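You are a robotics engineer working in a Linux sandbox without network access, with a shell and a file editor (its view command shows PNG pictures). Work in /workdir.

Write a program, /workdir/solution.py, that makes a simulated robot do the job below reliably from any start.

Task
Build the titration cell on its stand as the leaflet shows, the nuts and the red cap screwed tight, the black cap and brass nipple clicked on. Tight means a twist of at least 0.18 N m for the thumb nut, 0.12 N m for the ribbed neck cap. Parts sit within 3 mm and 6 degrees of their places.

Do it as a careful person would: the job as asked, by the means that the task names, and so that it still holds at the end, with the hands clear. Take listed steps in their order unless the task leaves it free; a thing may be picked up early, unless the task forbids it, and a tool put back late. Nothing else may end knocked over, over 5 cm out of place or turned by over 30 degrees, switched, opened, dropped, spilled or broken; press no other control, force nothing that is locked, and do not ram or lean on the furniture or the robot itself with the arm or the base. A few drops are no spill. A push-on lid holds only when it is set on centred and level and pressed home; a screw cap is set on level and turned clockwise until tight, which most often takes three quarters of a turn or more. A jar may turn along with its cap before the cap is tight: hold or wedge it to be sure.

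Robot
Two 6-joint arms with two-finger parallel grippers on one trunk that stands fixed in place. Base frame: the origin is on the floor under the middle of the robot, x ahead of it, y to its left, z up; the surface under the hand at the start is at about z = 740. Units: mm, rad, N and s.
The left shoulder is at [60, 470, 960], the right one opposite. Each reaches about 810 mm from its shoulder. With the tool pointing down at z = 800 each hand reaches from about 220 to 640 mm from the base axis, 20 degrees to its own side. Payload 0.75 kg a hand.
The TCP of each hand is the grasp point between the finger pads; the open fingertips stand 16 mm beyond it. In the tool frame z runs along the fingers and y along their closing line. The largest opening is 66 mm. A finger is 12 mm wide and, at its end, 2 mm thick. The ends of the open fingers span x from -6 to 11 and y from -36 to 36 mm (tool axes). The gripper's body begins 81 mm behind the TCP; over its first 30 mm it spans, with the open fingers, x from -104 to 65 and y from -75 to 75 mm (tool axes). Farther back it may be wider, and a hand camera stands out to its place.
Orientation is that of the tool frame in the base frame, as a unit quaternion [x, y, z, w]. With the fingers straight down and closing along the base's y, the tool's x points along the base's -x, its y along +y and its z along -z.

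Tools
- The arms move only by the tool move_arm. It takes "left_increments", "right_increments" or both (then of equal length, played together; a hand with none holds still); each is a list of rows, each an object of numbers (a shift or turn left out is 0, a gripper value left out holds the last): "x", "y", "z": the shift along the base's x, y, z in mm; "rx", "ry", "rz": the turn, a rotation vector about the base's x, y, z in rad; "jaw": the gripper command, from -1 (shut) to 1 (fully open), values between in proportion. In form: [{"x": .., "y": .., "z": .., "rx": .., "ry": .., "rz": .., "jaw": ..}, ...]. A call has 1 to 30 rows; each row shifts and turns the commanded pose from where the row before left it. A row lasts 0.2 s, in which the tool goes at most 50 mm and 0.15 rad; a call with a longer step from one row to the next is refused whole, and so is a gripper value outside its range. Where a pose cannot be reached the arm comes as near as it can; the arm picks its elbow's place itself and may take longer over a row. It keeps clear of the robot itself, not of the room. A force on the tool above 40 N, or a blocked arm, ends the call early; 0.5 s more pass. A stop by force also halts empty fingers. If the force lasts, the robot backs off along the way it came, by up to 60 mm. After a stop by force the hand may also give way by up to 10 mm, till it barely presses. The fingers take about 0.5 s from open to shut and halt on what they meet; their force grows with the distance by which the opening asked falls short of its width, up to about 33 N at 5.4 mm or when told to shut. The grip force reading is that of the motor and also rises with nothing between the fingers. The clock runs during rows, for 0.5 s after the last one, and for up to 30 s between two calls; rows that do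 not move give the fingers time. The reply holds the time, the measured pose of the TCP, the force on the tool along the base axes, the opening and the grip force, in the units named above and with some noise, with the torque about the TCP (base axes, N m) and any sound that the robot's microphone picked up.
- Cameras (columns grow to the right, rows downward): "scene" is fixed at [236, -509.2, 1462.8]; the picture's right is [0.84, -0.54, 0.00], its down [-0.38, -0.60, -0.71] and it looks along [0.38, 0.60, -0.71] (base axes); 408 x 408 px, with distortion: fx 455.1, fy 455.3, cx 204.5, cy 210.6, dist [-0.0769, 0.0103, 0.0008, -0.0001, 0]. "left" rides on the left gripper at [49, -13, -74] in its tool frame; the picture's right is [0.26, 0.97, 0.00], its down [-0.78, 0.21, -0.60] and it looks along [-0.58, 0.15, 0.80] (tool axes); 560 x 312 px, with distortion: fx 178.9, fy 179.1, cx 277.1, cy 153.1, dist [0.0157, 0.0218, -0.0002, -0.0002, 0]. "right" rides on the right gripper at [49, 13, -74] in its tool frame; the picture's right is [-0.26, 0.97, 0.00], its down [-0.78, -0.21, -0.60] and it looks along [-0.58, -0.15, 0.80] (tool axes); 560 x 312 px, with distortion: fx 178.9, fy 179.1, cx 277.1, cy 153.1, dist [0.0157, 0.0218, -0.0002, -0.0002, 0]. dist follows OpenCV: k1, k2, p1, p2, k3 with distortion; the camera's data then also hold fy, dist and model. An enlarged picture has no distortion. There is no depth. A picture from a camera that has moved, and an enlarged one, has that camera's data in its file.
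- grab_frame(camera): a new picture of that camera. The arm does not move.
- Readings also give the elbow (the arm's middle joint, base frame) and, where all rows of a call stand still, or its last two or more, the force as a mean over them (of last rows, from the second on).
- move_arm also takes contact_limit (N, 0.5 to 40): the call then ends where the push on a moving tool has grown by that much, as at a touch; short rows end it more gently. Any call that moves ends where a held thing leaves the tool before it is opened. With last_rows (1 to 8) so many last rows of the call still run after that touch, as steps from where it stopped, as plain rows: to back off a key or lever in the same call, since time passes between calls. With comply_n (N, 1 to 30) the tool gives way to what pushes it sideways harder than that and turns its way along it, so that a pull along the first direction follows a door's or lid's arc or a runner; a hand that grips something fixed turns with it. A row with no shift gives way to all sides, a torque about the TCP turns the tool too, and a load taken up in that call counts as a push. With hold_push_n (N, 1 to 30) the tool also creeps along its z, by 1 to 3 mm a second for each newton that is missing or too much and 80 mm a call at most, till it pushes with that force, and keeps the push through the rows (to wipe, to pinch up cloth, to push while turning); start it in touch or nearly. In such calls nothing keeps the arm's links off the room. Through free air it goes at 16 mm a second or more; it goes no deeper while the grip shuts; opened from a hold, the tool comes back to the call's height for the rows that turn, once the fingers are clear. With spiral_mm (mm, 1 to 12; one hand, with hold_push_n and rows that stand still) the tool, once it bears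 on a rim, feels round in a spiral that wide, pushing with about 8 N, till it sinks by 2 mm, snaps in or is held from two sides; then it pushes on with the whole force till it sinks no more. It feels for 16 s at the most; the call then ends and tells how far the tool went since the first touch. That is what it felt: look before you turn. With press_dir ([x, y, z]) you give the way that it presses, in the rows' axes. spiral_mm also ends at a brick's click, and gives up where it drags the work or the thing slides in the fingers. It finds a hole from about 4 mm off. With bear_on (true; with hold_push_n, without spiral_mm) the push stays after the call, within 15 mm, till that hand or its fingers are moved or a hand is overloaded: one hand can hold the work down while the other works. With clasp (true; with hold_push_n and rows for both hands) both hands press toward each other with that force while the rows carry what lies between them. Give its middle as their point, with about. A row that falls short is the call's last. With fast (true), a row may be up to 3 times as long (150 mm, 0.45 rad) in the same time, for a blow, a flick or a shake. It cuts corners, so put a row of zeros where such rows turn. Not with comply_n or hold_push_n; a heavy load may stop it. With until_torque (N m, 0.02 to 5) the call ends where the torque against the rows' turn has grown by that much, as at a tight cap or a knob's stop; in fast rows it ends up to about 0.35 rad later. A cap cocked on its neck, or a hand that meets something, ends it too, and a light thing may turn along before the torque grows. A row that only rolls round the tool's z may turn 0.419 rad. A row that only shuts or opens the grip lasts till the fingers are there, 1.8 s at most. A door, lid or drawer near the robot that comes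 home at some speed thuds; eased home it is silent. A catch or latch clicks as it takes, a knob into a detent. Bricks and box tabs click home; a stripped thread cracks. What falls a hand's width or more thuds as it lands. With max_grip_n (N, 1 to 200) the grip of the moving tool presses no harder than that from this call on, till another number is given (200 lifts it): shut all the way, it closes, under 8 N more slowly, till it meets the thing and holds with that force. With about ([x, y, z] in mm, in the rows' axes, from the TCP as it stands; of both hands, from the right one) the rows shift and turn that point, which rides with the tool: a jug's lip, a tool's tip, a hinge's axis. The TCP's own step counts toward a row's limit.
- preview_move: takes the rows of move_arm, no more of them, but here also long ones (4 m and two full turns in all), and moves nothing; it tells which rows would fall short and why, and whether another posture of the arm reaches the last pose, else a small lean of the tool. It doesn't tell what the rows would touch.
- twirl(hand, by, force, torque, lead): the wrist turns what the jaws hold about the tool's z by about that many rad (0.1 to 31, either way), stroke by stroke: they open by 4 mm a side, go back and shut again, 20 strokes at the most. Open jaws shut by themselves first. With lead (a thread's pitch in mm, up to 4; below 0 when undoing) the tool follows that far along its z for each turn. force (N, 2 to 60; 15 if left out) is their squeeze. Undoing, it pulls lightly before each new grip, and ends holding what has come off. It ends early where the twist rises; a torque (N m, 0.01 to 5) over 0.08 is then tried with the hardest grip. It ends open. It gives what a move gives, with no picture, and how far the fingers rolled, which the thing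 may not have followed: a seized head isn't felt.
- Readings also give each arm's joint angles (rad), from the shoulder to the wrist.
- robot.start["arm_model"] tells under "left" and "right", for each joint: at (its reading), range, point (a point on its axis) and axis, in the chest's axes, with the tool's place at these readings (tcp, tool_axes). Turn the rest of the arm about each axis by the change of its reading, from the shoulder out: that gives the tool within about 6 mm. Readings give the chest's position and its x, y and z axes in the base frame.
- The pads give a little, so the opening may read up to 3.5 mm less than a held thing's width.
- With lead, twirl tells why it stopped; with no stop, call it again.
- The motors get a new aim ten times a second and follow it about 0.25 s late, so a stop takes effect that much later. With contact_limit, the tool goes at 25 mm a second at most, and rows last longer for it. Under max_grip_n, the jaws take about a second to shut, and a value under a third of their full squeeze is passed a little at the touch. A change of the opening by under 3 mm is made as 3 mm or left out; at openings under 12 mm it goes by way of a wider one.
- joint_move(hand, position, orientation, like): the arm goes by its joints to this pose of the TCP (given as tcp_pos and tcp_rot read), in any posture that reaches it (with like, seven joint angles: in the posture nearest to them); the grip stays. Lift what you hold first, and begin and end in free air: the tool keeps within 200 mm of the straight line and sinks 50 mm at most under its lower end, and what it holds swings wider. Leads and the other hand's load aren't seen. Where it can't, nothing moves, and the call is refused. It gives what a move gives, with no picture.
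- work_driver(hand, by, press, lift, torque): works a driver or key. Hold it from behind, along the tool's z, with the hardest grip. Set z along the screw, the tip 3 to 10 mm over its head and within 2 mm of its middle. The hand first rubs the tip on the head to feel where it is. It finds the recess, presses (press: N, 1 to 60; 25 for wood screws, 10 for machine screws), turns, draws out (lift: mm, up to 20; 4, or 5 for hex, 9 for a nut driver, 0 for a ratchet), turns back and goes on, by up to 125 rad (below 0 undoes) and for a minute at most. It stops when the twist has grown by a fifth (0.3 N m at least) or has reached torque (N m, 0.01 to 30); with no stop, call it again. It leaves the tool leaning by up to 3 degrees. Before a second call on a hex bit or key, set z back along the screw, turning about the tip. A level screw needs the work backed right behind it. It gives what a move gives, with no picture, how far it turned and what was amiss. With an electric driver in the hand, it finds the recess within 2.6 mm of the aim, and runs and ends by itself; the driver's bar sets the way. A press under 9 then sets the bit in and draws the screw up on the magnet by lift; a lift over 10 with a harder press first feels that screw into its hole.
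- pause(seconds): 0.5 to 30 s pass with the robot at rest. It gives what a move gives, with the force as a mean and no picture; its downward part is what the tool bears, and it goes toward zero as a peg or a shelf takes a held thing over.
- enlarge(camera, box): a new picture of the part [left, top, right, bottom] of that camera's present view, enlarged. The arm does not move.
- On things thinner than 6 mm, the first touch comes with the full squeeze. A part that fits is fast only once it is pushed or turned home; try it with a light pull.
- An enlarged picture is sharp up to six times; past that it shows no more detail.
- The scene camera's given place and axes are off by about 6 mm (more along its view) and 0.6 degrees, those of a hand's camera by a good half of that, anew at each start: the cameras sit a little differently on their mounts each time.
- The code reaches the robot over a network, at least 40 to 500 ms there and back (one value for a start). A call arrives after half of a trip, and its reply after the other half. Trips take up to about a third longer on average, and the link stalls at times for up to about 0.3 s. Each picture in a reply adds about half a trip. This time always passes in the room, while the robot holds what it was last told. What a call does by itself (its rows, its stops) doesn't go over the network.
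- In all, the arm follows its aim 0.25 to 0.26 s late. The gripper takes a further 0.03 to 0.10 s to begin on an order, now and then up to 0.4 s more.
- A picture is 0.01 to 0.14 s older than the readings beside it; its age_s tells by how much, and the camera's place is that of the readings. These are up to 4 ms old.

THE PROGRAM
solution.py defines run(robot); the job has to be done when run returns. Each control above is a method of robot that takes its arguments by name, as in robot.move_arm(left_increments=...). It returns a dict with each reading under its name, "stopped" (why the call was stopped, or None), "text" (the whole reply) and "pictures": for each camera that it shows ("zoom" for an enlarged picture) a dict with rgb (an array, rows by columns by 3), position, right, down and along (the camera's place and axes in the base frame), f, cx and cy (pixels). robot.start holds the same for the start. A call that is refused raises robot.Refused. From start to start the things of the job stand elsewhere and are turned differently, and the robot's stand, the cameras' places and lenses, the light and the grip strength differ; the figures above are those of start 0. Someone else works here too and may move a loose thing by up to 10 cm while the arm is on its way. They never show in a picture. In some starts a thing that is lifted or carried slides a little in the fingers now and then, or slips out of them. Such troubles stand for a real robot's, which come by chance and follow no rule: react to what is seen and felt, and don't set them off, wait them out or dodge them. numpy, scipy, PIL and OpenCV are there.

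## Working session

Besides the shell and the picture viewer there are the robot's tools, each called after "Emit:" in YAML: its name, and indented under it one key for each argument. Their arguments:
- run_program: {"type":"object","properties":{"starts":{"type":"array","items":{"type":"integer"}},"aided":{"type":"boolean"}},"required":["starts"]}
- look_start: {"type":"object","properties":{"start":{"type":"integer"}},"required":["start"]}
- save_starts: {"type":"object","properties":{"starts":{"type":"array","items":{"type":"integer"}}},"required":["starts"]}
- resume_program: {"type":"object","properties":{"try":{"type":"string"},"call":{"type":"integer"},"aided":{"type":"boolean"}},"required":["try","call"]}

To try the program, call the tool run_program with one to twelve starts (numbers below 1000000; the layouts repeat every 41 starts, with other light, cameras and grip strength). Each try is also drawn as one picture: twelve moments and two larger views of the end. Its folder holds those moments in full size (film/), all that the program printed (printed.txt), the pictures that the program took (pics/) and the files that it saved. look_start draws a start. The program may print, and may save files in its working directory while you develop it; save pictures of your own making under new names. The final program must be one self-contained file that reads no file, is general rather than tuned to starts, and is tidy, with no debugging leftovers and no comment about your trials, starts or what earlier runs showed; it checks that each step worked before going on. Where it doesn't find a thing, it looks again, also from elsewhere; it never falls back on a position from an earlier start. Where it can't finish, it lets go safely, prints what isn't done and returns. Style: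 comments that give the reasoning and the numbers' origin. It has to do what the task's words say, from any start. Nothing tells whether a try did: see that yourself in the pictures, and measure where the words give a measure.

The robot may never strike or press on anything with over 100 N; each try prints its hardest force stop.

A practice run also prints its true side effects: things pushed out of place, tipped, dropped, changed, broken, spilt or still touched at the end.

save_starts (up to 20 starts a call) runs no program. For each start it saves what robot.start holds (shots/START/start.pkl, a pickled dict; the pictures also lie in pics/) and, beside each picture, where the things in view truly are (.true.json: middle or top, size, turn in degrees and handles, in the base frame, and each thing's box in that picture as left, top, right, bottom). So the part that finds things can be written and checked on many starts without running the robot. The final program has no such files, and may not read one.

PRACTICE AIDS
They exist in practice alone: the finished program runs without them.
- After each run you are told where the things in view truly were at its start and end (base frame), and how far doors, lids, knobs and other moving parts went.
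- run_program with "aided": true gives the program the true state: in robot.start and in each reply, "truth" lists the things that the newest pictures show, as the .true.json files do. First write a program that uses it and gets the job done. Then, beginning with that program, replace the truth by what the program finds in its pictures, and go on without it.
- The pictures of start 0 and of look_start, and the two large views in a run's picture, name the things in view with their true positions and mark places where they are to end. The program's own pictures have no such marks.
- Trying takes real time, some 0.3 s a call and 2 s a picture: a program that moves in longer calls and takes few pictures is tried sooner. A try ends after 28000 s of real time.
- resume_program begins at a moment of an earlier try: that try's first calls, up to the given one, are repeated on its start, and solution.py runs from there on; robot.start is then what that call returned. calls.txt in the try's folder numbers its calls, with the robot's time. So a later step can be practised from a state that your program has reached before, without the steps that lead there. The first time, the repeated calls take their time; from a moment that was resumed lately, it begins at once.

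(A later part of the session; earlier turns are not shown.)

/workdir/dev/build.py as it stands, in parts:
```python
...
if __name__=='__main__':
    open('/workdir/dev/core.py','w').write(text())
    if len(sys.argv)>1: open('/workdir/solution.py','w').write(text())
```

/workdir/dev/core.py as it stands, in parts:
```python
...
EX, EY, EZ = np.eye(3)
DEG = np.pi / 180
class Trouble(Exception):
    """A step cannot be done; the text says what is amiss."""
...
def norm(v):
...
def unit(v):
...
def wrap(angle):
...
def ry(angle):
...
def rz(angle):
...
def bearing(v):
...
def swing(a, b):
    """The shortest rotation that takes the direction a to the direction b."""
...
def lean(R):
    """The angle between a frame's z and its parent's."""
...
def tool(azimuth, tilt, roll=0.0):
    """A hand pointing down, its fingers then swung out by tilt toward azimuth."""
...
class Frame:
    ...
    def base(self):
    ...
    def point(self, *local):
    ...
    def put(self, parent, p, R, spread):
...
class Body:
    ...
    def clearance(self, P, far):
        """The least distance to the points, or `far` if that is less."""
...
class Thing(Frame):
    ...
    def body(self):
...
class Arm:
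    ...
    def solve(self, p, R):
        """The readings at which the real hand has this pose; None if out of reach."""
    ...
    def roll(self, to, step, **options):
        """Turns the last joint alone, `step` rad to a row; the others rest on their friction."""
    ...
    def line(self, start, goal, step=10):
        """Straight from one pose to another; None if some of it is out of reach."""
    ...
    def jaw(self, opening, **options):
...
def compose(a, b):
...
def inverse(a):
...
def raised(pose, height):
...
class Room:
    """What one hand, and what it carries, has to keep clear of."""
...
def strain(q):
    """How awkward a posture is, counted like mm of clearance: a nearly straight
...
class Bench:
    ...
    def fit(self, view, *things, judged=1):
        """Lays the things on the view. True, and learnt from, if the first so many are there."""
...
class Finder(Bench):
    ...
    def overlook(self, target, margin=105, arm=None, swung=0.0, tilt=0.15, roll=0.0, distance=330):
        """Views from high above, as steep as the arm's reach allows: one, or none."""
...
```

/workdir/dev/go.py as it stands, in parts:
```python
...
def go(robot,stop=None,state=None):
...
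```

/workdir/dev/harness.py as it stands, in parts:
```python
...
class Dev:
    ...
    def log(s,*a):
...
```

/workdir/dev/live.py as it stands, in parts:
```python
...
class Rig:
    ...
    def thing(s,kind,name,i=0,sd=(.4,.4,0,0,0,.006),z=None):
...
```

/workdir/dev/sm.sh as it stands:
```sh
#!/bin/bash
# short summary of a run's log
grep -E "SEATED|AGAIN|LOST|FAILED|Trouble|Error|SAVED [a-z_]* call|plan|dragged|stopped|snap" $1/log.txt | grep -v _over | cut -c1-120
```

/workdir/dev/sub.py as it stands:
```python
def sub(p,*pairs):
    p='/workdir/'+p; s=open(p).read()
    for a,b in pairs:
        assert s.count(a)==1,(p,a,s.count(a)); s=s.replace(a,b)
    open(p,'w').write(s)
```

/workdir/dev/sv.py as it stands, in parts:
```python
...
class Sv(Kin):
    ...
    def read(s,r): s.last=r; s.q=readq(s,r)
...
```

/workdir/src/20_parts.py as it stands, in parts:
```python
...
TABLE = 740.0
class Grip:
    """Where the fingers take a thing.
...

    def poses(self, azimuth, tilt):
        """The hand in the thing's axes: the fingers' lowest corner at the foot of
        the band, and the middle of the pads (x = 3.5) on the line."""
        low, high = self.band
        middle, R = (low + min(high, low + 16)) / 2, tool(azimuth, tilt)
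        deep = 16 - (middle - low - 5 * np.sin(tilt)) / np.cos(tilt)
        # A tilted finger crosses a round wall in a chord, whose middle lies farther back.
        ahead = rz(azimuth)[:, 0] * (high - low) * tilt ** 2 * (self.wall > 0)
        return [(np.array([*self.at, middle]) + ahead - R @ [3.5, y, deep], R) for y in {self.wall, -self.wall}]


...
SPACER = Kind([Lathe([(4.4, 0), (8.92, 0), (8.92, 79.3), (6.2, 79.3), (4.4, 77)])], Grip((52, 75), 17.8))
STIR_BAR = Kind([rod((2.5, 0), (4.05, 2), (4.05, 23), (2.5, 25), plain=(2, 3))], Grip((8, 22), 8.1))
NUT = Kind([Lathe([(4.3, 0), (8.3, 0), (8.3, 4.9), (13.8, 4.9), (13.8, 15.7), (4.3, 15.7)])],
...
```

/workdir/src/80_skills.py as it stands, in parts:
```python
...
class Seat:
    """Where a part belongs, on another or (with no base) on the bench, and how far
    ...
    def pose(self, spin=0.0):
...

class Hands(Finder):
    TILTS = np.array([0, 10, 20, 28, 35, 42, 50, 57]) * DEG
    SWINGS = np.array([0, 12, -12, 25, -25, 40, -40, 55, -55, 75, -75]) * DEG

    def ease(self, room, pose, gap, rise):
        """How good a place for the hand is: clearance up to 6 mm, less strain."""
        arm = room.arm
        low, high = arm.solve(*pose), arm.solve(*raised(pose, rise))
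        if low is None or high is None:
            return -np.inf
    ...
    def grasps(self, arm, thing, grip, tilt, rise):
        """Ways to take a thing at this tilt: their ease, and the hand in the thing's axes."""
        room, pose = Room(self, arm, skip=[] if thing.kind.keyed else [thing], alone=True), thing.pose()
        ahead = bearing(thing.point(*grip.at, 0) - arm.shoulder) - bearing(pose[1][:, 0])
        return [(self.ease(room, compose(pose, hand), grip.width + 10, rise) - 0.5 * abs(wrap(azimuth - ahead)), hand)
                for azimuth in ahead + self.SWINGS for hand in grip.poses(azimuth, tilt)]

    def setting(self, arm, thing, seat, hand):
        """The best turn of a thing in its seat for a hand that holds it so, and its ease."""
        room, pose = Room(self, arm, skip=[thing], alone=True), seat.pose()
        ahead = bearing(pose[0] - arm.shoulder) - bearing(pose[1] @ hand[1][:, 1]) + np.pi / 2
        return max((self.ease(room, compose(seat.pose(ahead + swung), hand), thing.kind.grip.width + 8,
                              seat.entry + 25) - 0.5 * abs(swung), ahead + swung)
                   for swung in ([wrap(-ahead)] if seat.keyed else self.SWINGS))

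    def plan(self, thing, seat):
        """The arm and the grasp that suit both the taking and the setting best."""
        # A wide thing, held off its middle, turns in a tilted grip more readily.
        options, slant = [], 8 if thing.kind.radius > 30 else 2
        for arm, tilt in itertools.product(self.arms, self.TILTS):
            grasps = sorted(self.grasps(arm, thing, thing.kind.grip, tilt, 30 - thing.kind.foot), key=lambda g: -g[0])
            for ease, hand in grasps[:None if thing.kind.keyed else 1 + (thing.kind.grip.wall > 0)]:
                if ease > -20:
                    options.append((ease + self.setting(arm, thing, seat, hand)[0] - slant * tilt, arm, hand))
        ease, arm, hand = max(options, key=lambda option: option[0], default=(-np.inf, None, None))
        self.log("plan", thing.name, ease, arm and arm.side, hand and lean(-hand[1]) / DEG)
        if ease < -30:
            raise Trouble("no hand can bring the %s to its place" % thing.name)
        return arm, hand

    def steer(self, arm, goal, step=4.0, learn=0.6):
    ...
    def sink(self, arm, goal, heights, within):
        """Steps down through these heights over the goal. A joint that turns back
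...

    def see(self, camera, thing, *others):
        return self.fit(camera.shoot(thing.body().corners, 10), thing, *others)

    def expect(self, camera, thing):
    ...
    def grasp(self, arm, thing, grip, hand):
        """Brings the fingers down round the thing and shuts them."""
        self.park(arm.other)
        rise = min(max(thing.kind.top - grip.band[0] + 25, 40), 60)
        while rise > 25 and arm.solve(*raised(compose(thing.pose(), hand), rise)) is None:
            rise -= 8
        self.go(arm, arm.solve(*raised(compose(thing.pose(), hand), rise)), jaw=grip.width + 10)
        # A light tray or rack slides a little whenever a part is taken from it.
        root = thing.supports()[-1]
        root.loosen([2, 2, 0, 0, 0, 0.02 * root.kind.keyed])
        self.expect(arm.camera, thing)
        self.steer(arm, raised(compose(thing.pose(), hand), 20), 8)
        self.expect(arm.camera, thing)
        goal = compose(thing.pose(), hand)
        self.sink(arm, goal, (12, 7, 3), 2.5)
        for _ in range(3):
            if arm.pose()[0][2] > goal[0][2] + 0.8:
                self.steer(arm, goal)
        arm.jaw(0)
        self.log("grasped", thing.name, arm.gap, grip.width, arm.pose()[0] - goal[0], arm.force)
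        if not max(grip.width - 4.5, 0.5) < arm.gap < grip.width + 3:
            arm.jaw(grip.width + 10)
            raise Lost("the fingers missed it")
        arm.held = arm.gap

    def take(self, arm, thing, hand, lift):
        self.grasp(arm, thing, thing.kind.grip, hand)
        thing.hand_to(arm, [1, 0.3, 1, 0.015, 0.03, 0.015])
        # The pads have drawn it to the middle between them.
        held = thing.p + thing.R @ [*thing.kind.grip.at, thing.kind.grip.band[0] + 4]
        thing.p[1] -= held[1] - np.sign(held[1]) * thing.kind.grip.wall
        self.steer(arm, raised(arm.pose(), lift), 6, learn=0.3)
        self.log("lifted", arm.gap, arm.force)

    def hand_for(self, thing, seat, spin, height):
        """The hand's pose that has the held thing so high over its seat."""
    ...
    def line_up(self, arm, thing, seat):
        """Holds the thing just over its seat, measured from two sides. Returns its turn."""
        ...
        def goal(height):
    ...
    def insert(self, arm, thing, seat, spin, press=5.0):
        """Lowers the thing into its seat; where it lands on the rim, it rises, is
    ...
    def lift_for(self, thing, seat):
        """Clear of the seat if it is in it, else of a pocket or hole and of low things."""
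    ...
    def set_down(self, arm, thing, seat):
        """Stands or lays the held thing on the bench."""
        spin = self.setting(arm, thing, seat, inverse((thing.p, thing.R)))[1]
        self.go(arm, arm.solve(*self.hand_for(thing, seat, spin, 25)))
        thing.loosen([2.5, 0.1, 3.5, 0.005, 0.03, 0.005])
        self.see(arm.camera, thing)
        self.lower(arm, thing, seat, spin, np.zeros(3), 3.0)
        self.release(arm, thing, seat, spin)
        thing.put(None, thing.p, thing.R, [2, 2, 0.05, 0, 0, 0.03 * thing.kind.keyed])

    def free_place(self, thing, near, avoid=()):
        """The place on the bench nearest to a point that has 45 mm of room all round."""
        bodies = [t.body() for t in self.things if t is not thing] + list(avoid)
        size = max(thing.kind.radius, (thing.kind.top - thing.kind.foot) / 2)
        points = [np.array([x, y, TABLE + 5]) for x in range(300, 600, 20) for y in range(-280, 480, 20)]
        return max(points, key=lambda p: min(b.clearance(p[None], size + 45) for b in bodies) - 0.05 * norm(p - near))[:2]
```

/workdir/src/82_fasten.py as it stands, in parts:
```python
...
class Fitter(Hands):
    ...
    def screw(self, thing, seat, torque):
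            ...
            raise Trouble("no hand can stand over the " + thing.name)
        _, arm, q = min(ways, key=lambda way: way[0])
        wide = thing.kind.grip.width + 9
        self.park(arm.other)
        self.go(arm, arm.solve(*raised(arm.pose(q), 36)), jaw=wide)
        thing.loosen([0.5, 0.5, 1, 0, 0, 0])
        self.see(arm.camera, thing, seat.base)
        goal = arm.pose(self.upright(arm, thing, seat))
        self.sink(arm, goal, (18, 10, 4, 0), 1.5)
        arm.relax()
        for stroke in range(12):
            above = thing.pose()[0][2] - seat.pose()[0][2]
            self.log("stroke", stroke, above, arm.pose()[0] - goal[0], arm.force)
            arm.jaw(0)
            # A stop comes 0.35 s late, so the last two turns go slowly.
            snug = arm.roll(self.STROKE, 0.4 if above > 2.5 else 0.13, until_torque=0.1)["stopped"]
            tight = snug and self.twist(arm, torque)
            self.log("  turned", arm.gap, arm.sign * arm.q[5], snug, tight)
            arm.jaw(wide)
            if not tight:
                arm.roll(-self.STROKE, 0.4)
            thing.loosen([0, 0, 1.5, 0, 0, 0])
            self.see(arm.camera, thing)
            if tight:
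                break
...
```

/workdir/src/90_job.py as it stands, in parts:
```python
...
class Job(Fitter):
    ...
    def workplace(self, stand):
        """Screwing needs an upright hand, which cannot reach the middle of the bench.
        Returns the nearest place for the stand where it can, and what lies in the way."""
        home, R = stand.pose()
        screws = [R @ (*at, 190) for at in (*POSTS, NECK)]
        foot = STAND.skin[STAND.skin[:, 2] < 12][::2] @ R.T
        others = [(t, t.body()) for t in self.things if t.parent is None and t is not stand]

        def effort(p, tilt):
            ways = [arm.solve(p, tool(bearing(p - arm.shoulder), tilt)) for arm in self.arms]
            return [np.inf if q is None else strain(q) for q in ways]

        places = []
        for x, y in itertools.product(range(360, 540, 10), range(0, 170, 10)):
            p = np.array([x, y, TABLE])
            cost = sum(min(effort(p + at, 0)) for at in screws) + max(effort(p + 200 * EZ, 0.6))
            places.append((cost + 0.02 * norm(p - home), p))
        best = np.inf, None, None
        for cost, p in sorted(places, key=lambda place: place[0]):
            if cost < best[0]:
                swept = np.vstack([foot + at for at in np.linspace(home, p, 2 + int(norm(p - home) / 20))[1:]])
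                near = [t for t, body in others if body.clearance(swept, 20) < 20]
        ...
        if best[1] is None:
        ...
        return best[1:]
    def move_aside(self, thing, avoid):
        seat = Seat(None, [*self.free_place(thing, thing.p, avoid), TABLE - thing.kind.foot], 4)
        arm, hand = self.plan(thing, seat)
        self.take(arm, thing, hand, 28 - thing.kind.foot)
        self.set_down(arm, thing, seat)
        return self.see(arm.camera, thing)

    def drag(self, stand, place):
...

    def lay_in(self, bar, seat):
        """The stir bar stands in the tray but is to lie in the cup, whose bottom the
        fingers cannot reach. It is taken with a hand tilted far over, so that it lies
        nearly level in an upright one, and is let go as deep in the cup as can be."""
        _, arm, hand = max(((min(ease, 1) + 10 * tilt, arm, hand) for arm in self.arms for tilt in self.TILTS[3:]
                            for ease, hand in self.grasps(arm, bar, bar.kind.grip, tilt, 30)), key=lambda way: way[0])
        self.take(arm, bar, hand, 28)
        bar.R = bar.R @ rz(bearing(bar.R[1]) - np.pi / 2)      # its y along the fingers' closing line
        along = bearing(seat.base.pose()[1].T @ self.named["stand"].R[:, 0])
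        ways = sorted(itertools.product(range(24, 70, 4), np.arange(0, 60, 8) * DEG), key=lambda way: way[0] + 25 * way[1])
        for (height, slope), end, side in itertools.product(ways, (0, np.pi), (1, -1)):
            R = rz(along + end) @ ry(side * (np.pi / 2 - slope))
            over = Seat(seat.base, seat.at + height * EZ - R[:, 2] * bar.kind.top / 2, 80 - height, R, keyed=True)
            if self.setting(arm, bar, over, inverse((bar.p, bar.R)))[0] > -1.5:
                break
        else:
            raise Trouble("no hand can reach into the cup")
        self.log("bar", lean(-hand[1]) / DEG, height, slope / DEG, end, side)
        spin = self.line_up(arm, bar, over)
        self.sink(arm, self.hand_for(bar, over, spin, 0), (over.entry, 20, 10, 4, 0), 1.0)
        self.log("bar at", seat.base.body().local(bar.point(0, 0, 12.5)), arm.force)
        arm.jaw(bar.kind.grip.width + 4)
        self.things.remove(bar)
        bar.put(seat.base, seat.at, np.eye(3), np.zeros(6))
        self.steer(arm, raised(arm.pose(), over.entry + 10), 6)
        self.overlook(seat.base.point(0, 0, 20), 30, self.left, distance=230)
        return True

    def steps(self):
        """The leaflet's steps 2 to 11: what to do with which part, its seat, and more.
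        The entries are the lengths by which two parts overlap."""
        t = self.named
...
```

```bash
cd /workdir; dev/sm.sh runs/041_start1; grep -E "twist|turned|stroke" runs/041_start1/log.txt | cut -c1-90
```

```text
256 plan gasket 10.48 left 0.00
284 SEATED gasket [0.1 0.5 0.3] 0.12
284 SAVED gasket call 284
284 plan head 8.26 left 0.00
317 SEATED head [-0.5 -0.4  0.1] 0.12
317 SAVED head call 317
317 plan first nut 6.29 left 20.00
321 LOST first nut it is not where it was
323 plan first nut 6.64 left 10.00
350 SEATED first nut [0.1 0.  7.5] 0.21
398 TEXT stopped in row 3 (left hand): the torque grew by the amount asked; the commanded pose is now the measured one
405   turned 26.80 -2.28 stopped in row 3 (left hand): the torque grew by the amount asked; the commanded pose is now th
409 SEATED first nut [-0.4  0.  -0.8] 0.28
409 SAVED first_nut call 409
409 plan second nut 6.64 left 10.00
439 SEATED second nut [-0.4 -0.1  8. ] 0.06
491 TEXT stopped in row 3 (left hand): the torque grew by the amount asked; the commanded pose is now the measured one
502   turned 26.10 -1.82 stopped in row 3 (left hand): the torque grew by the amount asked; the commanded pose is now th
506 SEATED second nut [-0.1  0.1 -0.5] 0.36
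506 SAVED second_nut call 506
506 plan septum 6.09 right 28.00
537 SEATED septum [-0.2 -0.1  0.3] 1.14
537 SAVED septum call 537
537 plan red cap 8.52 left 42.00
568 SEATED red cap [0.  0.  4.5] 0.09
591 TEXT stopped in row 18 (left hand): the torque grew by the amount asked; the commanded pose is now the measured one
594   turned 23.30 -0.55 stopped in row 18 (left hand): the torque grew by the amount asked; the commanded pose is now t
598 SEATED red cap [0.  0.1 0.3] 0.29
598 SAVED red_cap call 598
598 plan first sleeve 6.27 left 20.00
630 SEATED first sleeve [ 0.4 -0.2  0.3] 0.51
630 SAVED first_sleeve call 630
630 plan second sleeve 5.33 left 28.00
662 SEATED second sleeve [-0.1  0.6  0.3] 0.64
662 SAVED second_sleeve call 662
662 plan third sleeve 4.53 right 42.00
695 SEATED third sleeve [-0.6 -0.4  0.3] 0.45
695 SAVED third_sleeve call 695
695 plan generator 8.28 right 57.00
736 SEATED generator [-0.7 -0.3  0.4] 0.26
736 SAVED generator call 736
736 plan indicator 6.71 right 50.00
781 SEATED indicator [-0.5  0.6  0.3] 0.47
781 SAVED indicator call 781
781 plan gas inlet 3.57 right 42.00
820 SEATED gas inlet [-0.6  0.1  0.4] 0.23
820 SAVED gas_inlet call 820
820 plan nipple 7.09 left 10.00
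858 SEATED nipple [ 0.1 -0.3  1.4] 0.37
874 TEXT heard: snap
878 SEATED nipple [ 0.4 -0.1 -0.3] 0.34
878 SAVED nipple call 878
878 plan black cap 7.73 left 20.00
914 SEATED black cap [-0.4 -0.1  2. ] 0.02
931 TEXT heard: snap
935 SEATED black cap [-0.2 -0.1  1.3] 0.20
935 SAVED black_cap call 935
935 plan bead tube 8.93 right 50.00
966 SEATED bead tube [-0.6  0.3  0.7] 0.61
966 SAVED bead_tube call 966
966 plan stopper 7.40 right 50.00
999 SEATED stopper [-0.1 -0.1 -0.1] 0.52
999 SAVED stopper call 999
359 stroke 0 6.80 [-1.   0.7 -0.6] [-2.2  1.7 -1. ]
361   turned 26.70 2.69 None None
364 stroke 1 6.19 [ 0.4  0.7 -0.5] [ 2.5 -2.6 -0.4]
366   turned 26.10 2.69 None None
369 stroke 2 5.50 [ 0.8  0.1 -0.6] [ 0.5  0.2 -0.8]
371   turned 26.30 2.68 None None
374 stroke 3 4.81 [ 0.9  0.3 -0.3] [-0.6  0.1 -1.4]
376   turned 26.80 2.69 None None
379 stroke 4 3.70 [ 1.2  0.  -0.4] [ 3.  -3.6  0.7]
381   turned 26.50 2.70 None None
384 stroke 5 2.45 [ 0.8 -0.3 -0.8] [ 0.  -1.4 -0.8]
387   turned 26.10 2.69 None None
390 stroke 6 1.80 [ 0.3  0.3 -0.7] [-2.6  1.9 -0.6]
393   turned 26.40 2.69 None None
396 stroke 7 0.70 [ 0.8  0.1 -0.8] [-0.9 -0.7 -0.1]
400    twist 0.17 [-0.1  0.2  0.1] 26.80
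401    twist 0.16 [-0.5  0.2  0.6] 26.80
402    twist 0.23 [ 0.4 -0.8  0.1] 26.80
403    twist 0.22 [-1.4 -0.1 -0.6] 26.80
404    twist 0.34 [ 0.1 -0.9 -0.6] 26.80
405    twist 0.36 [-0.6  0.   0.6] 26.80
405   turned 26.80 -2.28 stopped in row 3 (left hand): the torque grew by the amount asked
452 stroke 0 7.10 [ 0.9 -1.7  4.1] [-4.3  4.5 -1.6]
454   turned 26.10 2.69 None None
457 stroke 1 6.08 [ 2.4 -0.8  4.5] [-0.2  2.1 -0.8]
459   turned 26.10 2.69 None None
462 stroke 2 5.24 [ 1.7 -1.1  4. ] [-0.5  0.2 -1.3]
464   turned 26.50 2.69 None None
467 stroke 3 4.00 [ 1.8 -0.7  3.7] [-2.   2.6 -1.6]
469   turned 26.80 2.68 None None
472 stroke 4 2.87 [ 2.2 -1.4  3.1] [ 2.3 -2.6  0.4]
474   turned 26.30 2.69 None None
477 stroke 5 1.72 [ 2.2 -1.3  3.7] [-0.5  1.1 -0.7]
480   turned 26.00 2.69 None None
483 stroke 6 0.75 [ 2.7 -1.1  3.1] [ 2.9 -2.2  0.4]
486   turned 26.30 2.69 None None
489 stroke 7 -0.61 [ 1.6 -0.2  1. ] [-1.2 -0.2 -0.4]
493    twist 0.15 [-2.1  1.9 -0.4] 26.80
494    twist 0.18 [-1.4  2.   0.8] 26.80
495    twist 0.21 [-1.9  1.1  0.6] 26.80
496    twist 0.27 [-0.9  1.5  0.8] 26.80
497    twist 0.31 [ 1.6 -2.6  1.6] 26.80
498    twist 0.20 [-3.5  4.9 -3.2] 26.70
499    twist 0.22 [ 1.1 -2.7  0.4] 26.50
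500    twist 0.14 [ 1.8 -2.6  2.7] 26.30
501    twist 0.24 [-3.7  3.8 -1.3] 26.10
502    twist 0.41 [ 2.8 -4.9  4.6] 26.10
502   turned 26.10 -1.82 stopped in row 3 (left hand): the torque grew by the amount asked
579 stroke 0 4.53 [-0.8 -0.6 -2.6] [ 0.   0.  -0.6]
581   turned 23.50 2.69 None None
584 stroke 1 2.94 [ 0.8  0.9 -2.5] [-0.5  2.1 -0.9]
586   turned 23.80 2.69 None None
589 stroke 2 1.38 [ 1.1  0.4 -1.9] [ 2.  -2.2 -0.4]
593    twist 0.37 [ 0.9 -2.2 -0.1] 23.30
594    twist 0.42 [-0.6 -0.4  0. ] 23.30
594   turned 23.30 -0.55 stopped in row 18 (left hand): the torque grew by the amount aske
```

View /workdir/runs/041_start1/film.png

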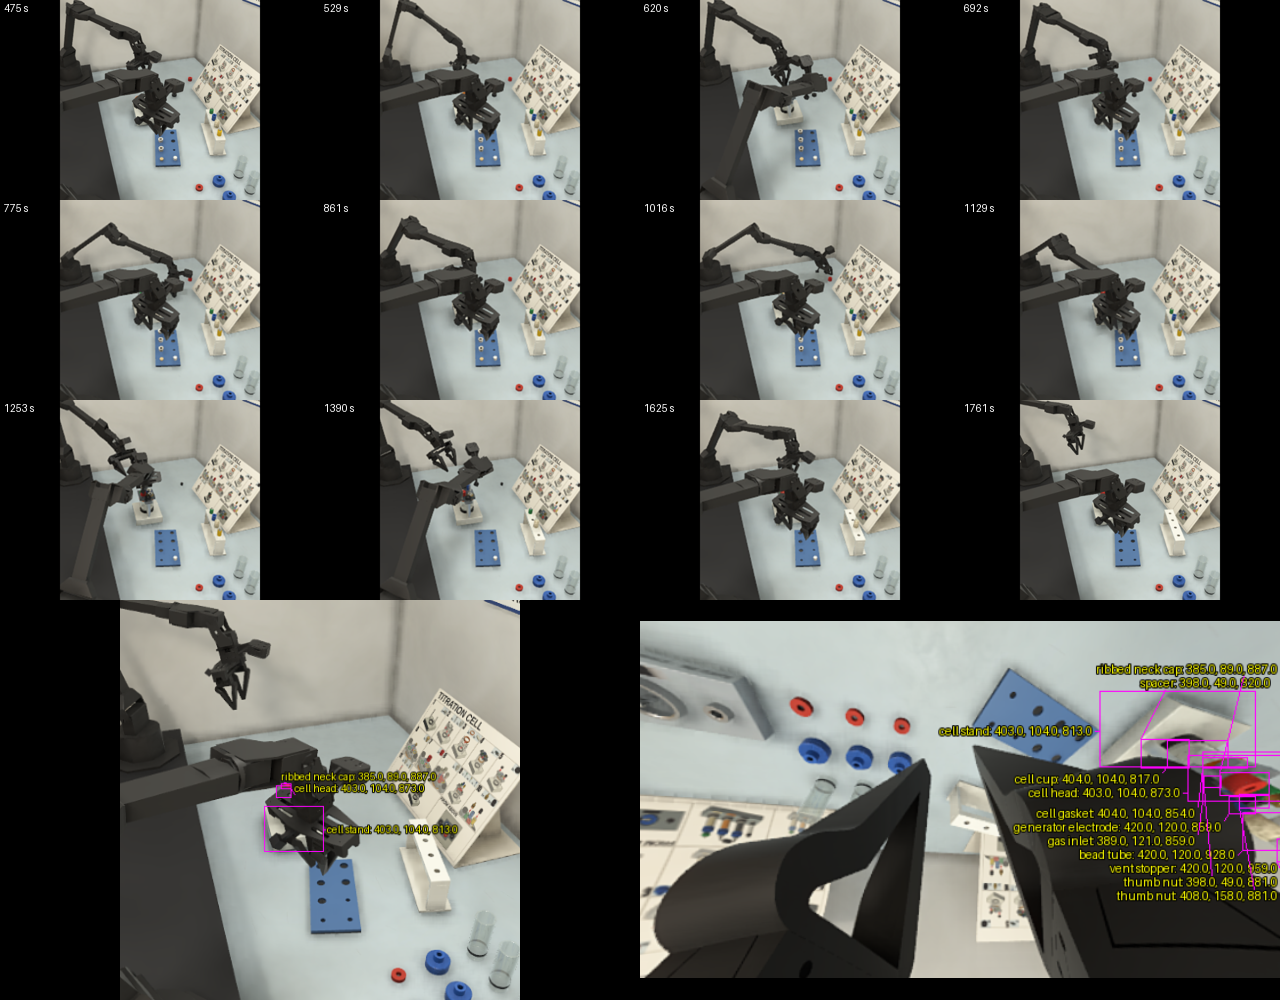

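```bash
cd /workdir; for s in 1 2 4 17; do echo == $s; grep -E "^[0-9]+ bar|grasped stir" runs/037_start$s/log.txt; grep -E "stir bar" runs/037_start$s/log.txt | tail -4|cut -c1-110; done; ls runs/037_start1/pics | sed -n 1,200p | tr '\n' ' ' | cut -c1-1200
```

```text
== 1
227 grasped stir bar 7.50 8.10 [ 0.6  0.5 -0.6] [-1.4 -2.7  2.2]
228 bar 57.00 64 0.00 0 1
250 bar at [-1.  -0.5 69.8] [0.6 1.8 1.7]
222.118 right stir bar 0.47 [54] d [-0.4  0.3  0.3] [ 0.   0.  -0.2] 0.05s
227 grasped stir bar 7.50 8.10 [ 0.6  0.5 -0.6] [-1.4 -2.7  2.2]
232.120 left stir bar 0.51 [39] d [-0.4 -1.  -3.4] [-0.4  0.   0.2] 0.05s
233.122 right stir bar 0.45 [15] d [-0.2  0.6  0.4] [ 0.2 -0.  -0.1] 0.05s
== 2
236 grasped stir bar 7.40 8.10 [0.7 0.7 0. ] [-3.  -1.6  2.7]
237 bar 50.00 68 0.00 0 1
247 bar at [ 0.2  0.1 76.5] [ 5.6  5.6 -1.7]
231.122 right stir bar 0.45 [53] d [ 0.3 -0.2 -0.2] [-0.2 -0.2  0.1] 0.06s
236 grasped stir bar 7.40 8.10 [0.7 0.7 0. ] [-3.  -1.6  2.7]
241.124 left stir bar 0.55 [38] d [-0.3  0.8 -1. ] [ 0.7  0.1 -0.2] 0.04s
242.126 right stir bar 0.41 [25] d [-0.   0.2  0.1] [-0.1 -0.  -0. ] 0.04s
== 4
208 grasped stir bar 7.50 8.10 [-0.6  0.  -0.7] [-2.4 -1.1  2.9]
209 bar 57.00 64 0.00 0 1
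220 bar at [ 0.1  0.2 72.5] [-0.2 -0.9  2. ]
203.103 right stir bar 0.44 [55] d [-0.9 -0.4  0.6] [-0.   0.1 -0.5] 0.06s
208 grasped stir bar 7.50 8.10 [-0.6  0.  -0.7] [-2.4 -1.1  2.9]
214.105 left stir bar 0.54 [36] d [ 0.  -0.9  0.9] [-0.2 -0.   0. ] 0.04s
215.107 right stir bar 0.47 [27] d [ 0.3 -0.5 -0.3] [0.2 0.  0.2] 0.04s
== 17
279 grasped stir bar 7.40 8.10 [1.1 0.6 0.3] [-3.6 -0.6  3.1]
280 bar 57.00 68 0.00 0 1
301 bar at [-0.4 -0.1 72.4] [0.1 0.9 1.6]
274.137 right stir bar 0.53 [54] d [-0.3  0.   0. ] [-0.2 -0.1 -0. ] 0.06s
279 grasped stir bar 7.40 8.10 [1.1 0.6 0.3] [-3.6 -0.6  3.1]
287.139 left stir bar 0.50 [42] d [0.5 1.5 0.1] [-0.9  0.2  0.1] 0.05s
288.141 right stir bar 0.36 [22] d [0.2 0.3 0. ] [ 0.3 -0.1  0.2] 0.04s
000_left.json 000_left.png 000_right.json 000_right.png 000_scene.json 000_scene.png 006_zoom.json 006_zoom.png 009_zoom.json 009_zoom.png 012_zoom.json 012_zoom.png 016_zoom.json 016_zoom.png 019_zoom.json 019_zoom.png 022_zoom.json 022_zoom.png 024_zoom.json 024_zoom.png 027_zoom.json 027_zoom.png 031_zoom.json 031_zoom.png 034_zoom.json 034_zoom.png 038_zoom.json 038_zoom.png 041_zoom.json 041_zoom.png 044_zoom.json 044_zoom.png 046_zoom.json 046_zoom.png 049_zoom.json 049_zoom.png 053_zoom.json 053_zoom.png 056_zoom.json 056_zoom.png 058_zoom.json 058_zoom.png 061_zoom.json 061_zoom.png 063_zoom.json 063_zoom.png 066_zoom.json 066_zoom.png 068_zoom.json 068_zoom.png 071_zoom.json 071_zoom.png 073_zoom.json 073_zoom.png 076_zoom.json 076_zoom.png 080_zoom.json 080_zoom.png 082_zoom.json 082_zoom.png 084_zoom.json 084_zoom.png 087_zoom.json 087_zoom.png 089_zoom.json 089_zoom.png 091_zoom.json 091_zoom.png 094_zoom.json 094_zoom.png 097_zoom.json 097_zoom.png 101_zoom.json 101_zoom.png 103_zoom.json 103_zoom.png 106_zoom.json 106_zoom.png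 119_zoom.json 119_zoom.png 122_zoom.json 122_zoom.png 124_zoom.json 124_zoom.png 138_zoom.json 138_zoom.png 141_zoom.json 141_zoom.png 143_zoom
```

```bash
cd /workdir; cat > /tmp/e.py <<'E'
import sys; sys.path.insert(0,'/workdir/dev')
from sub import sub
sub('src/20_parts.py',
('''    def poses(self, azimuth, tilt):
        """The hand in the thing's axes: the fingers' lowest corner at the foot of
        the band, and the middle of the pads (x = 3.5) on the line."""
        low, high = self.band
        middle, R = (low + min(high, low + 16)) / 2, tool(azimuth, tilt)
        deep = 16 - (middle - low - 5 * np.sin(tilt)) / np.cos(tilt)
        # A tilted finger crosses a round wall in a chord, whose middle lies farther back.
        ahead = rz(azimuth)[:, 0] * (high - low) * tilt ** 2 * (self.wall > 0)
        return [(np.array([*self.at, middle]) + ahead - R @ [3.5, y, deep], R) for y in {self.wall, -self.wall}]
''','''    def places(self, R):
        """For a hand turned so in the thing's axes, where it has the middle of its
        pads (x = 3.5) on the line and their lowest corner at the foot of the band."""
        low, high = self.band
        middle, cos, sin = (low + min(high, low + 16)) / 2, -R[2, 2], norm(R[:2, 2])
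        past = (middle - low - 5 * sin) / cos if cos > 0.5 else 8
        # A tilted finger crosses a round wall in a chord, whose middle lies farther back.
        ahead = R[:, 2] * [1, 1, 0] * 1.2 * (high - low) * sin * (self.wall > 0)
        return [[*self.at, middle] + ahead - R @ [3.5, y, 16 - past] for y in {self.wall, -self.wall}]
'''),
("Grip((8, 22), 8.1))","Grip((8, 17.5), 8.1))"))
sub('src/80_skills.py',
('''class Hands(Finder):
''','''def on_bench(kind, place, R=np.eye(3), keyed=False):
    """A seat on the bench top, 2 mm high to leave room for the fingertips."""
    return Seat(None, [*place[:2], TABLE + 2 - (kind.skin @ R[2]).min()], 4, R, keyed)


def squared(kind, hand):
    """The same hold on a round thing, but with its y along the fingers' closing line."""
    return hand if kind.keyed else compose((np.zeros(3), rz(np.pi / 2 - bearing(hand[1][:, 1]))), hand)


class Hands(Finder):
'''),
('''        ahead = bearing(thing.point(*grip.at, 0) - arm.shoulder) - bearing(pose[1][:, 0])
        return [(self.ease(room, compose(pose, hand), grip.width + 10, rise) - 0.5 * abs(wrap(azimuth - ahead)), hand)
                for azimuth in ahead + self.SWINGS for hand in grip.poses(azimuth, tilt)]
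''','''        ahead, axis, ways = bearing(thing.point(*grip.at, 0) - arm.shoulder), pose[1][:, 2], []
        turns = [(ahead + swung, tilt) for swung in self.SWINGS]
        if abs(axis[2]) < 0.7:
            turns = itertools.product((bearing(axis), bearing(-axis)), {tilt, -tilt})
        floor = pose[0][2] + (thing.kind.skin @ pose[1][2]).min()
        for azimuth, slant in turns:
            R = tool(azimuth, slant)
            for place in grip.places(pose[1].T @ R):
                # The fingertips stay 1.2 mm over what the thing rests on.
                p = thing.point(*place)
                p -= R[:, 2] * max(floor + 1.2 + 5 * np.sin(tilt) - (p + R @ [3.5, 0, 16])[2], 0) / np.cos(tilt)
                ways.append((self.ease(room, (p, R), grip.width + 10, rise) - 0.5 * abs(wrap(azimuth - ahead)),
                             compose(inverse(pose), (p, R))))
        return ways
'''),
('''        room, pose = Room(self, arm, skip=[thing], alone=True), seat.pose()
        ahead = bearing(pose[0] - arm.shoulder) - bearing(pose[1] @ hand[1][:, 1]) + np.pi / 2
        return max((self.ease(room, compose(seat.pose(ahead + swung), hand), thing.kind.grip.width + 8,
                              seat.entry + 25) - 0.5 * abs(swung), ahead + swung)
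                   for swung in ([wrap(-ahead)] if seat.keyed else self.SWINGS))
''','''        room, pose, hand = Room(self, arm, skip=[thing], alone=True), seat.pose(), squared(thing.kind, hand)
        ahead = bearing(pose[0] - arm.shoulder) - bearing(pose[1] @ hand[1][:, 1]) + np.pi / 2
        swings = [wrap(-ahead)] if seat.keyed else self.SWINGS if seat.base else np.arange(-165, 170, 15) * DEG
        return max((self.ease(room, compose(seat.pose(ahead + swung), hand), thing.kind.grip.width + 8,
                              seat.entry + 25) - 0.5 * abs(swung), ahead + swung) for swung in swings)
'''),
('''    def plan(self, thing, seat):
        """The arm and the grasp that suit both the taking and the setting best."""
        # A wide thing, held off its middle, turns in a tilted grip more readily.
        options, slant = [], 8 if thing.kind.radius > 30 else 2
        for arm, tilt in itertools.product(self.arms, self.TILTS):
            grasps = sorted(self.grasps(arm, thing, thing.kind.grip, tilt, 30 - thing.kind.foot), key=lambda g: -g[0])
            for ease, hand in grasps[:None if thing.kind.keyed else 1 + (thing.kind.grip.wall > 0)]:
                if ease > -20:
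                    options.append((ease + self.setting(arm, thing, seat, hand)[0] - slant * tilt, arm, hand))
        ease, arm, hand = max(options, key=lambda option: option[0], default=(-np.inf, None, None))
        self.log("plan", thing.name, ease, arm and arm.side, hand and lean(-hand[1]) / DEG)
        if ease < -30:
            raise Trouble("no hand can bring the %s to its place" % thing.name)
        return arm, hand
''','''    def plan(self, thing, *seats):
        """The arm, grasp and seat that suit both the taking and the setting best, if any."""
        # A wide thing, held off its middle, turns in a tilted grip more readily.
        best, slant = (-20, None), 8 if thing.kind.radius > 30 else 2
        for arm, tilt in itertools.product(self.arms, self.TILTS):
            grasps = sorted(self.grasps(arm, thing, thing.kind.grip, tilt, 30 - thing.kind.foot), key=lambda g: -g[0])
            for (ease, hand), seat in itertools.product(grasps[:None if thing.kind.keyed else 4], seats):
                if ease + 6 - slant * tilt > best[0]:
                    ease += self.setting(arm, thing, seat, hand)[0] - slant * tilt
                    best = max(best, (ease, (arm, hand, seat)), key=lambda way: way[0])
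        self.log("plan", thing.name, best[0], best[1] and (best[1][0].side, round(lean(-best[1][1][1]) / DEG)))
        return best[1]
'''),
('''        self.sink(arm, goal, (12, 7, 3), 2.5)
        for _ in range(3):
            if arm.pose()[0][2] > goal[0][2] + 0.8:
                self.steer(arm, goal)
        arm.jaw(0)
''','''        self.reach(arm, goal, 2.5)
        arm.jaw(0)
'''),
('''    def see(self, camera, thing, *others):
''','''    def reach(self, arm, goal, within):
        """Sinks onto the goal; the last 3 mm go by halves, as the joints move in jerks."""
        self.sink(arm, goal, (12, 7, 3), within)
        for share in (0.35, 0, 0, 0):
            high = arm.pose()[0][2] - goal[0][2]
            if high > 0.8:
                self.steer(arm, raised(goal, share * high))

    def see(self, camera, thing, *others):
'''),
('''        # The pads have drawn it to the middle between them.
        held = thing.p + thing.R @ [*thing.kind.grip.at, thing.kind.grip.band[0] + 4]
        thing.p[1] -= held[1] - np.sign(held[1]) * thing.kind.grip.wall
''','''        # The pads have drawn it to the middle between them, and square to them.
        local = np.r_[thing.kind.grip.at, thing.kind.grip.band[0] + 4]
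        held, R = thing.p + thing.R @ local, swing(thing.R[:, 2], unit(thing.R[:, 2] * [1, 0, 1])) @ thing.R
        held[1] = np.sign(held[1]) * thing.kind.grip.wall
        thing.p, thing.R = inverse(squared(thing.kind, inverse((held - R @ local, R))))
'''),
('''        arm, hand = self.plan(thing, seat)
        self.take(arm, thing, hand, self.lift_for(thing, seat))
''','''        way = self.plan(thing, seat)
        if way is None:
            raise Trouble("no hand can bring the %s to its place" % thing.name)
        arm, hand, _ = way
        self.take(arm, thing, hand, self.lift_for(thing, seat))
'''),
('''        thing.put(None, thing.p, thing.R, [2, 2, 0.05, 0, 0, 0.03 * thing.kind.keyed])

    def free_place(self, thing, near, avoid=()):
        """The place on the bench nearest to a point that has 45 mm of room all round."""
        bodies = [t.body() for t in self.things if t is not thing] + list(avoid)
        size = max(thing.kind.radius, (thing.kind.top - thing.kind.foot) / 2)
        points = [np.array([x, y, TABLE + 5]) for x in range(300, 600, 20) for y in range(-280, 480, 20)]
        return max(points, key=lambda p: min(b.clearance(p[None], size + 45) for b in bodies) - 0.05 * norm(p - near))[:2]
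''','''        thing.put(None, thing.p - 2 * EZ, thing.R, [3, 3, 0.05, 0, 0, 0.1 * (thing.kind.keyed or lean(thing.R) > 1)])
        self.expect(arm.camera, thing)

    def shift(self, thing, *seats):
        """Brings a thing to the handiest of some seats on the bench, if a hand can."""
        way = self.plan(thing, *seats)
        if way:
            arm, hand, seat = way
            self.take(arm, thing, hand, 28 - thing.kind.foot)
            self.set_down(arm, thing, seat)
        return way is not None

    def effort(self, p, tilt):
        """For each arm, the strain of a hand at this point."""
        ways = [arm.solve(p, tool(bearing(p - arm.shoulder), tilt)) for arm in self.arms]
        return np.array([100 if q is None else strain(q) for q in ways])

    def free_place(self, thing, ends, avoid=()):
        """A place on the bench with 45 mm of room all round, where an upright hand
        can take the thing from, or bring it to, each of some ends (point, tilt)."""
        bodies = [t.body() for t in self.things if t is not thing] + list(avoid)
        size = max(thing.kind.radius, thing.kind.top, -thing.kind.foot)
        efforts = [self.effort(*end) for end in ends]

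        def worth(p):
            here = self.effort(p + 20 * EZ, 0)
            return (min(body.clearance(p[None], size + 45) for body in bodies)
                    - 2 * sum((here + effort).min() for effort in efforts) - 0.02 * norm(p - ends[0][0]))

        return max((np.array([x, y, TABLE + 5]) for x in range(290, 600, 20) for y in range(-280, 480, 20)), key=worth)
'''))
sub('src/82_fasten.py',
("        self.sink(arm, goal, (18, 10, 4, 0), 1.5)\n","        self.steer(arm, raised(goal, 20), 6)\n        self.reach(arm, goal, 1.5)\n"),
("""            # A stop comes 0.35 s late, so the last two turns go slowly.
            snug = arm.roll(self.STROKE, 0.4 if above > 2.5 else 0.13, until_torque=0.1)["stopped"]
""","""            # A stop comes 0.35 s late, so the last two turns go slowly: at 0.07 rad
            # to a row the cap, which firms by 1.5 N m per rad, gains 0.18 N m meanwhile.
            snug = arm.roll(self.STROKE, 0.4 if above > 2.5 else 0.07, until_torque=0.1)["stopped"]
"""))
s=open('src/90_job.py').read()
a=s.index("    def lay_in("); b=s.index("    def steps(")
s=s[:a]+'''    def lay_in(self, bar, seat):
        """The stir bar stands in the tray but is to lie in the cup, along the line of
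        the posts. It is laid on the bench, taken again from above, and let go as deep
        in the cup as the fingers can reach."""
        if lean(bar.pose()[1]) < 1:
            place = self.free_place(bar, [(bar.point(0, 0, 20), 0.3), (seat.pose()[0] + 70 * EZ, 0)])
            if not self.shift(bar, on_bench(bar.kind, place, ry(np.pi / 2))):
                raise Trouble("no hand can lay the stir bar down")
        along = bearing(seat.base.pose()[1].T @ self.named["stand"].R[:, 0])
        turns = [rz(along + end) @ ry(side * np.pi / 2) for end in (0, np.pi) for side in (1, -1)]
        for height in (36, 44, 56, 72):
            way = self.plan(bar, *[Seat(seat.base, seat.at + height * EZ - R[:, 2] * bar.kind.top / 2,
                                        seat.entry + 4 - height, R, keyed=True) for R in turns])
            if way:
                break
        else:
            raise Trouble("no hand can reach into the cup")
        arm, hand, over = way
        self.take(arm, bar, hand, 28)
        spin = self.line_up(arm, bar, over)
        self.sink(arm, self.hand_for(bar, over, spin, 0), (over.entry, 20, 10, 4, 0), 1.0)
        self.log("bar at", height, seat.base.body().local(bar.point(0, 0, 12.5)), arm.force)
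        arm.jaw(bar.kind.grip.width + 4)
        bar.put(seat.base, over.at - height * EZ, over.R, [5, 5, 0.05, 0, 0, 0.2])
        self.steer(arm, raised(arm.pose(), over.entry + 10), 6)
        for view in self.overlook(seat.base.point(0, 0, 20), 30, arm, distance=230):
            self.fit(view, bar, seat.base)
        self.log("SEATED bar", seat.base.body().local(bar.point(0, 0, 12.5)), wrap(2 * (bearing(bar.R[:, 2]) - along)) / 2 / DEG)
        return True

'''+s[b:]
open('src/90_job.py','w').write(s)
sub('src/90_job.py',
('''        def effort(p, tilt):
            ways = [arm.solve(p, tool(bearing(p - arm.shoulder), tilt)) for arm in self.arms]
            return [np.inf if q is None else strain(q) for q in ways]

''',''),
("sum(min(effort(p + at, 0)) for at in screws) + max(effort(p + 200 * EZ, 0.6))","sum(self.effort(p + at, 0).min() for at in screws) + self.effort(p + 200 * EZ, 0.6).max()"),
("        best = np.inf, None, None\n","        best = 100, None, None\n"),
('''        seat = Seat(None, [*self.free_place(thing, thing.p, avoid), TABLE - thing.kind.foot], 4)
        arm, hand = self.plan(thing, seat)
        self.take(arm, thing, hand, 28 - thing.kind.foot)
        self.set_down(arm, thing, seat)
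        return self.see(arm.camera, thing)
''','''        return self.shift(thing, on_bench(thing.kind, self.free_place(thing, [(thing.p + 20 * EZ, 0.5)], avoid)))
'''))
E
python3 /tmp/e.py; python3 dev/build.py
cat > solution.py <<'E'
import sys; sys.path.insert(0,'/workdir/dev')
from go import *
def run(robot):
    go(robot,state=('037_start1','cup'),stop='gasket')
E
```

```text
(no output)
```

Emit:
resume_program:
  try: "runs/037_start1"
  call: 214

```text
start 1: the program ran to its end; ended at 549 s after 88 calls; force stops 0; side effects: none; picture: runs/042_start1/film.png
truly, at the start (base frame, mm): cell stand middle [447.0, 98.0, 813.0], turned -92.0 degrees; cell cup middle [583.0, 144.0, 777.0], turned -68.0 degrees; cell gasket middle [412.0, 250.0, 745.0], turned -103.0 degrees; cell head middle [463.0, 417.0, 754.0], turned -85.0 degrees; spacer middle [475.0, -70.0, 784.0], turned -107.0 degrees; spacer middle [460.0, -123.0, 784.0], turned -107.0 degrees; small stir bar middle [444.0, -176.0, 756.0], turned -107.0 degrees; joint sleeve middle [422.0, -55.0, 754.0], turned -107.0 degrees; joint sleeve middle [407.0, -108.0, 754.0], turned -107.0 degrees; joint sleeve middle [391.0, -160.0, 754.0], turned -107.0 degrees; septum plug middle [376.0, -213.0, 751.0], turned -107.0 degrees; generator electrode middle [644.0, -132.0, 806.0], turned -105.0 degrees; indicator electrode middle [618.0, -228.0, 810.0], turned -105.0 degrees; gas inlet middle [657.0, -84.0, 807.0], turned -105.0 degrees; bead tube middle [631.0, -180.0, 848.0], turned -105.0 degrees; vent stopper middle [428.0, -229.0, 754.0], turned -107.0 degrees
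truly, at the end (base frame, mm): cell stand middle [405.0, 103.0, 813.0], turned -95.0 degrees; cell cup middle [406.0, 103.0, 817.0], turned -41.0 degrees; cell gasket middle [406.0, 103.0, 854.0], turned -121.0 degrees; cell head middle [463.0, 417.0, 754.0], turned -85.0 degrees; spacer middle [411.0, 157.0, 820.0], turned -119.0 degrees; spacer middle [401.0, 49.0, 820.0], turned -90.0 degrees; small stir bar middle [408.0, 104.0, 788.0], turned 174.0 degrees; joint sleeve middle [421.0, -55.0, 754.0], turned -107.0 degrees; joint sleeve middle [405.0, -108.0, 754.0], turned -107.0 degrees; joint sleeve middle [389.0, -160.0, 754.0], turned -107.0 degrees; septum plug middle [372.0, -213.0, 751.0], turned -108.0 degrees; generator electrode middle [644.0, -132.0, 806.0], turned -105.0 degrees; indicator electrode middle [618.0, -228.0, 810.0], turned -105.0 degrees; gas inlet middle [657.0, -84.0, 807.0], turned -105.0 degrees; bead tube middle [631.0, -180.0, 848.0], turned -105.0 degrees; vent stopper middle [425.0, -229.0, 754.0], turned -109.0 degrees
stopped after gasket
```

```bash
cd /workdir; grep -v -E "sink" runs/042_start1/log.txt | cut -c1-120 | head -50; python3 dev/fits.py 042 214:275 3 0.66 12
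```

```text
214 plan stir bar -0.02 ('right', 50)
218.1 right stir bar 0.49 [50] d [-0.2  0.4  0. ] [-0.1  0.1 -0.1] 0.07s
220.2 right stir bar 0.47 [54] d [ 0.1  0.1 -0.1] [-0.1  0.2 -0. ] 0.07s
225 grasped stir bar 7.20 8.10 [-0.6 -0.7 -0.2] [ 0.4 -0.2  3.1]
226 lifted 7.20 [ 4.1  1.9 -2.7]
230.3 right stir bar 0.53 [22] d [ 0.6 -0.1  1.2] [ 0.1  0.4 -0. ] 0.06s
234    lower 5.3 5.7 [0.4 1.2 0.4] [-5.2 -5.2  2. ]
235    lower 3.3 4.2 [-0.4  0.2  0.8] [1.6 2.1 0.9]
236    lower 1.3 2.5 [0.8 0.9 1.2] [-5.2 -4.3  2. ]
237    lower -0.7 0.6 [0.7 0.3 1.3] [3.2 3.2 2.3]
238    lower -2.7 0.7 [1.2 0.9 3.4] [-5.2 -6.3  5.1]
239    lower -4.7 0.7 [1.9 1.7 5.4] [-7.3 -9.3  9.1]
242.4 right stir bar 0.58 [58] d [1.2 1.4 0.1] [ 0.   0.  -1.9] 0.07s
242 plan stir bar -8.51 ('left', 90)
246.5 left stir bar 0.59 [73] d [-0.9 -0.3  0.3] [0.  0.1 0.1] 0.06s
248.6 left stir bar 0.57 [75] d [ 0.2 -0.2  0.2] [0.1 0.2 0.1] 0.07s
253 grasped stir bar 7.20 8.10 [-0.3 -0.3 -0.3] [-3.1  6.3  2.2]
254 lifted 7.20 [ 0.3  0.8 -3.4]
258.7 right cup 0.62 0.73 [205  54] d [-0.4 -0.6 -0.5] [-0.1  0.   0. ] 0.18s
258.8 right stir bar 0.57 [29] d [-0.4 -1.1 -0. ] [ 0.4 -0.   0.1] 0.04s
259.9 left cup 0.58 0.62 [210 237] d [-0.2 -0.3 -0.4] [0.1 0.  0.1] 0.15s
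259.10 left stir bar 0.43 [24] d [0.2 0.5 0.1] [ 0.9 -0.1 -0.8] 0.04s
268 bar at 36 [ 0.5 -0.7 42. ] [-3.6  5.3  1.1]
274.11 left stir bar 0.52 0.53 [ 52 627] d [2.4 0.3 0.1] [0.  0.1 0.8] 0.18s
274 SEATED bar [ 2.3 -0.5  7. ] 0.79
274 SAVED stir_bar call 274
274 plan gasket 10.48 ('left', 0)
277.12 left gasket 0.73 [189] d [-0.6 -0.2  0.1] [-0. -0.  0.] 0.07s
279.13 left gasket 0.76 [183] d [-0.2  0.1  0. ] [-0. -0. -0.] 0.07s
284 grasped gasket 6.60 7.20 [-1.1  0.9 -0.9] [-0.  -0.2  1.4]
285 lifted 6.60 [-1.5  0.  -3.9]
290.14 right cup 0.58 0.67 [204 131] d [-0.2  0.1  0.3] [ 0.1 -0.1 -0.1] 0.17s
290.15 right gasket 0.76 [258] d [-0.4  2.2  1. ] [-0.7  0.9 -0. ] 0.08s
291.16 left cup 0.53 0.62 [132 264] d [0.3 0.8 0.1] [ 0.  -0.   0.1] 0.16s
291.17 left gasket 0.76 [168] d [ 0.6  0.1 -0.8] [0.1 0.  0. ] 0.06s
291 SAVED gasket_over call 291
295    lower 7.4 8.5 [ 0.7 -0.3  1.3] [ 6.6 -5.3 -0.7]
296    lower 5.4 5.2 [ 1.   0.7 -0.1] [-0.5 -0.3  0.9]
297    lower 3.2 3.4 [-0.1  0.4  0.3] [-5.3  5.5  0.4]
298    lower 1.2 1.8 [ 0.7 -0.1  0.8] [-1.3  2.1  5.8]
301.18 right gasket 0.76 0.67 0.68 [398 172 163] d [ 0.2  0.6 -0.1] [-0.1  0.1 -0. ] 0.37s
302.19 left gasket 0.75 0.53 0.61 [177 105 279] d [-0.  -0.5  0.6] [-0.1  0.   0. ] 0.22s
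302 SEATED gasket [-0.1  0.   0.1] 0.17
302 SAVED gasket call 302
302 cpu 7.23
```

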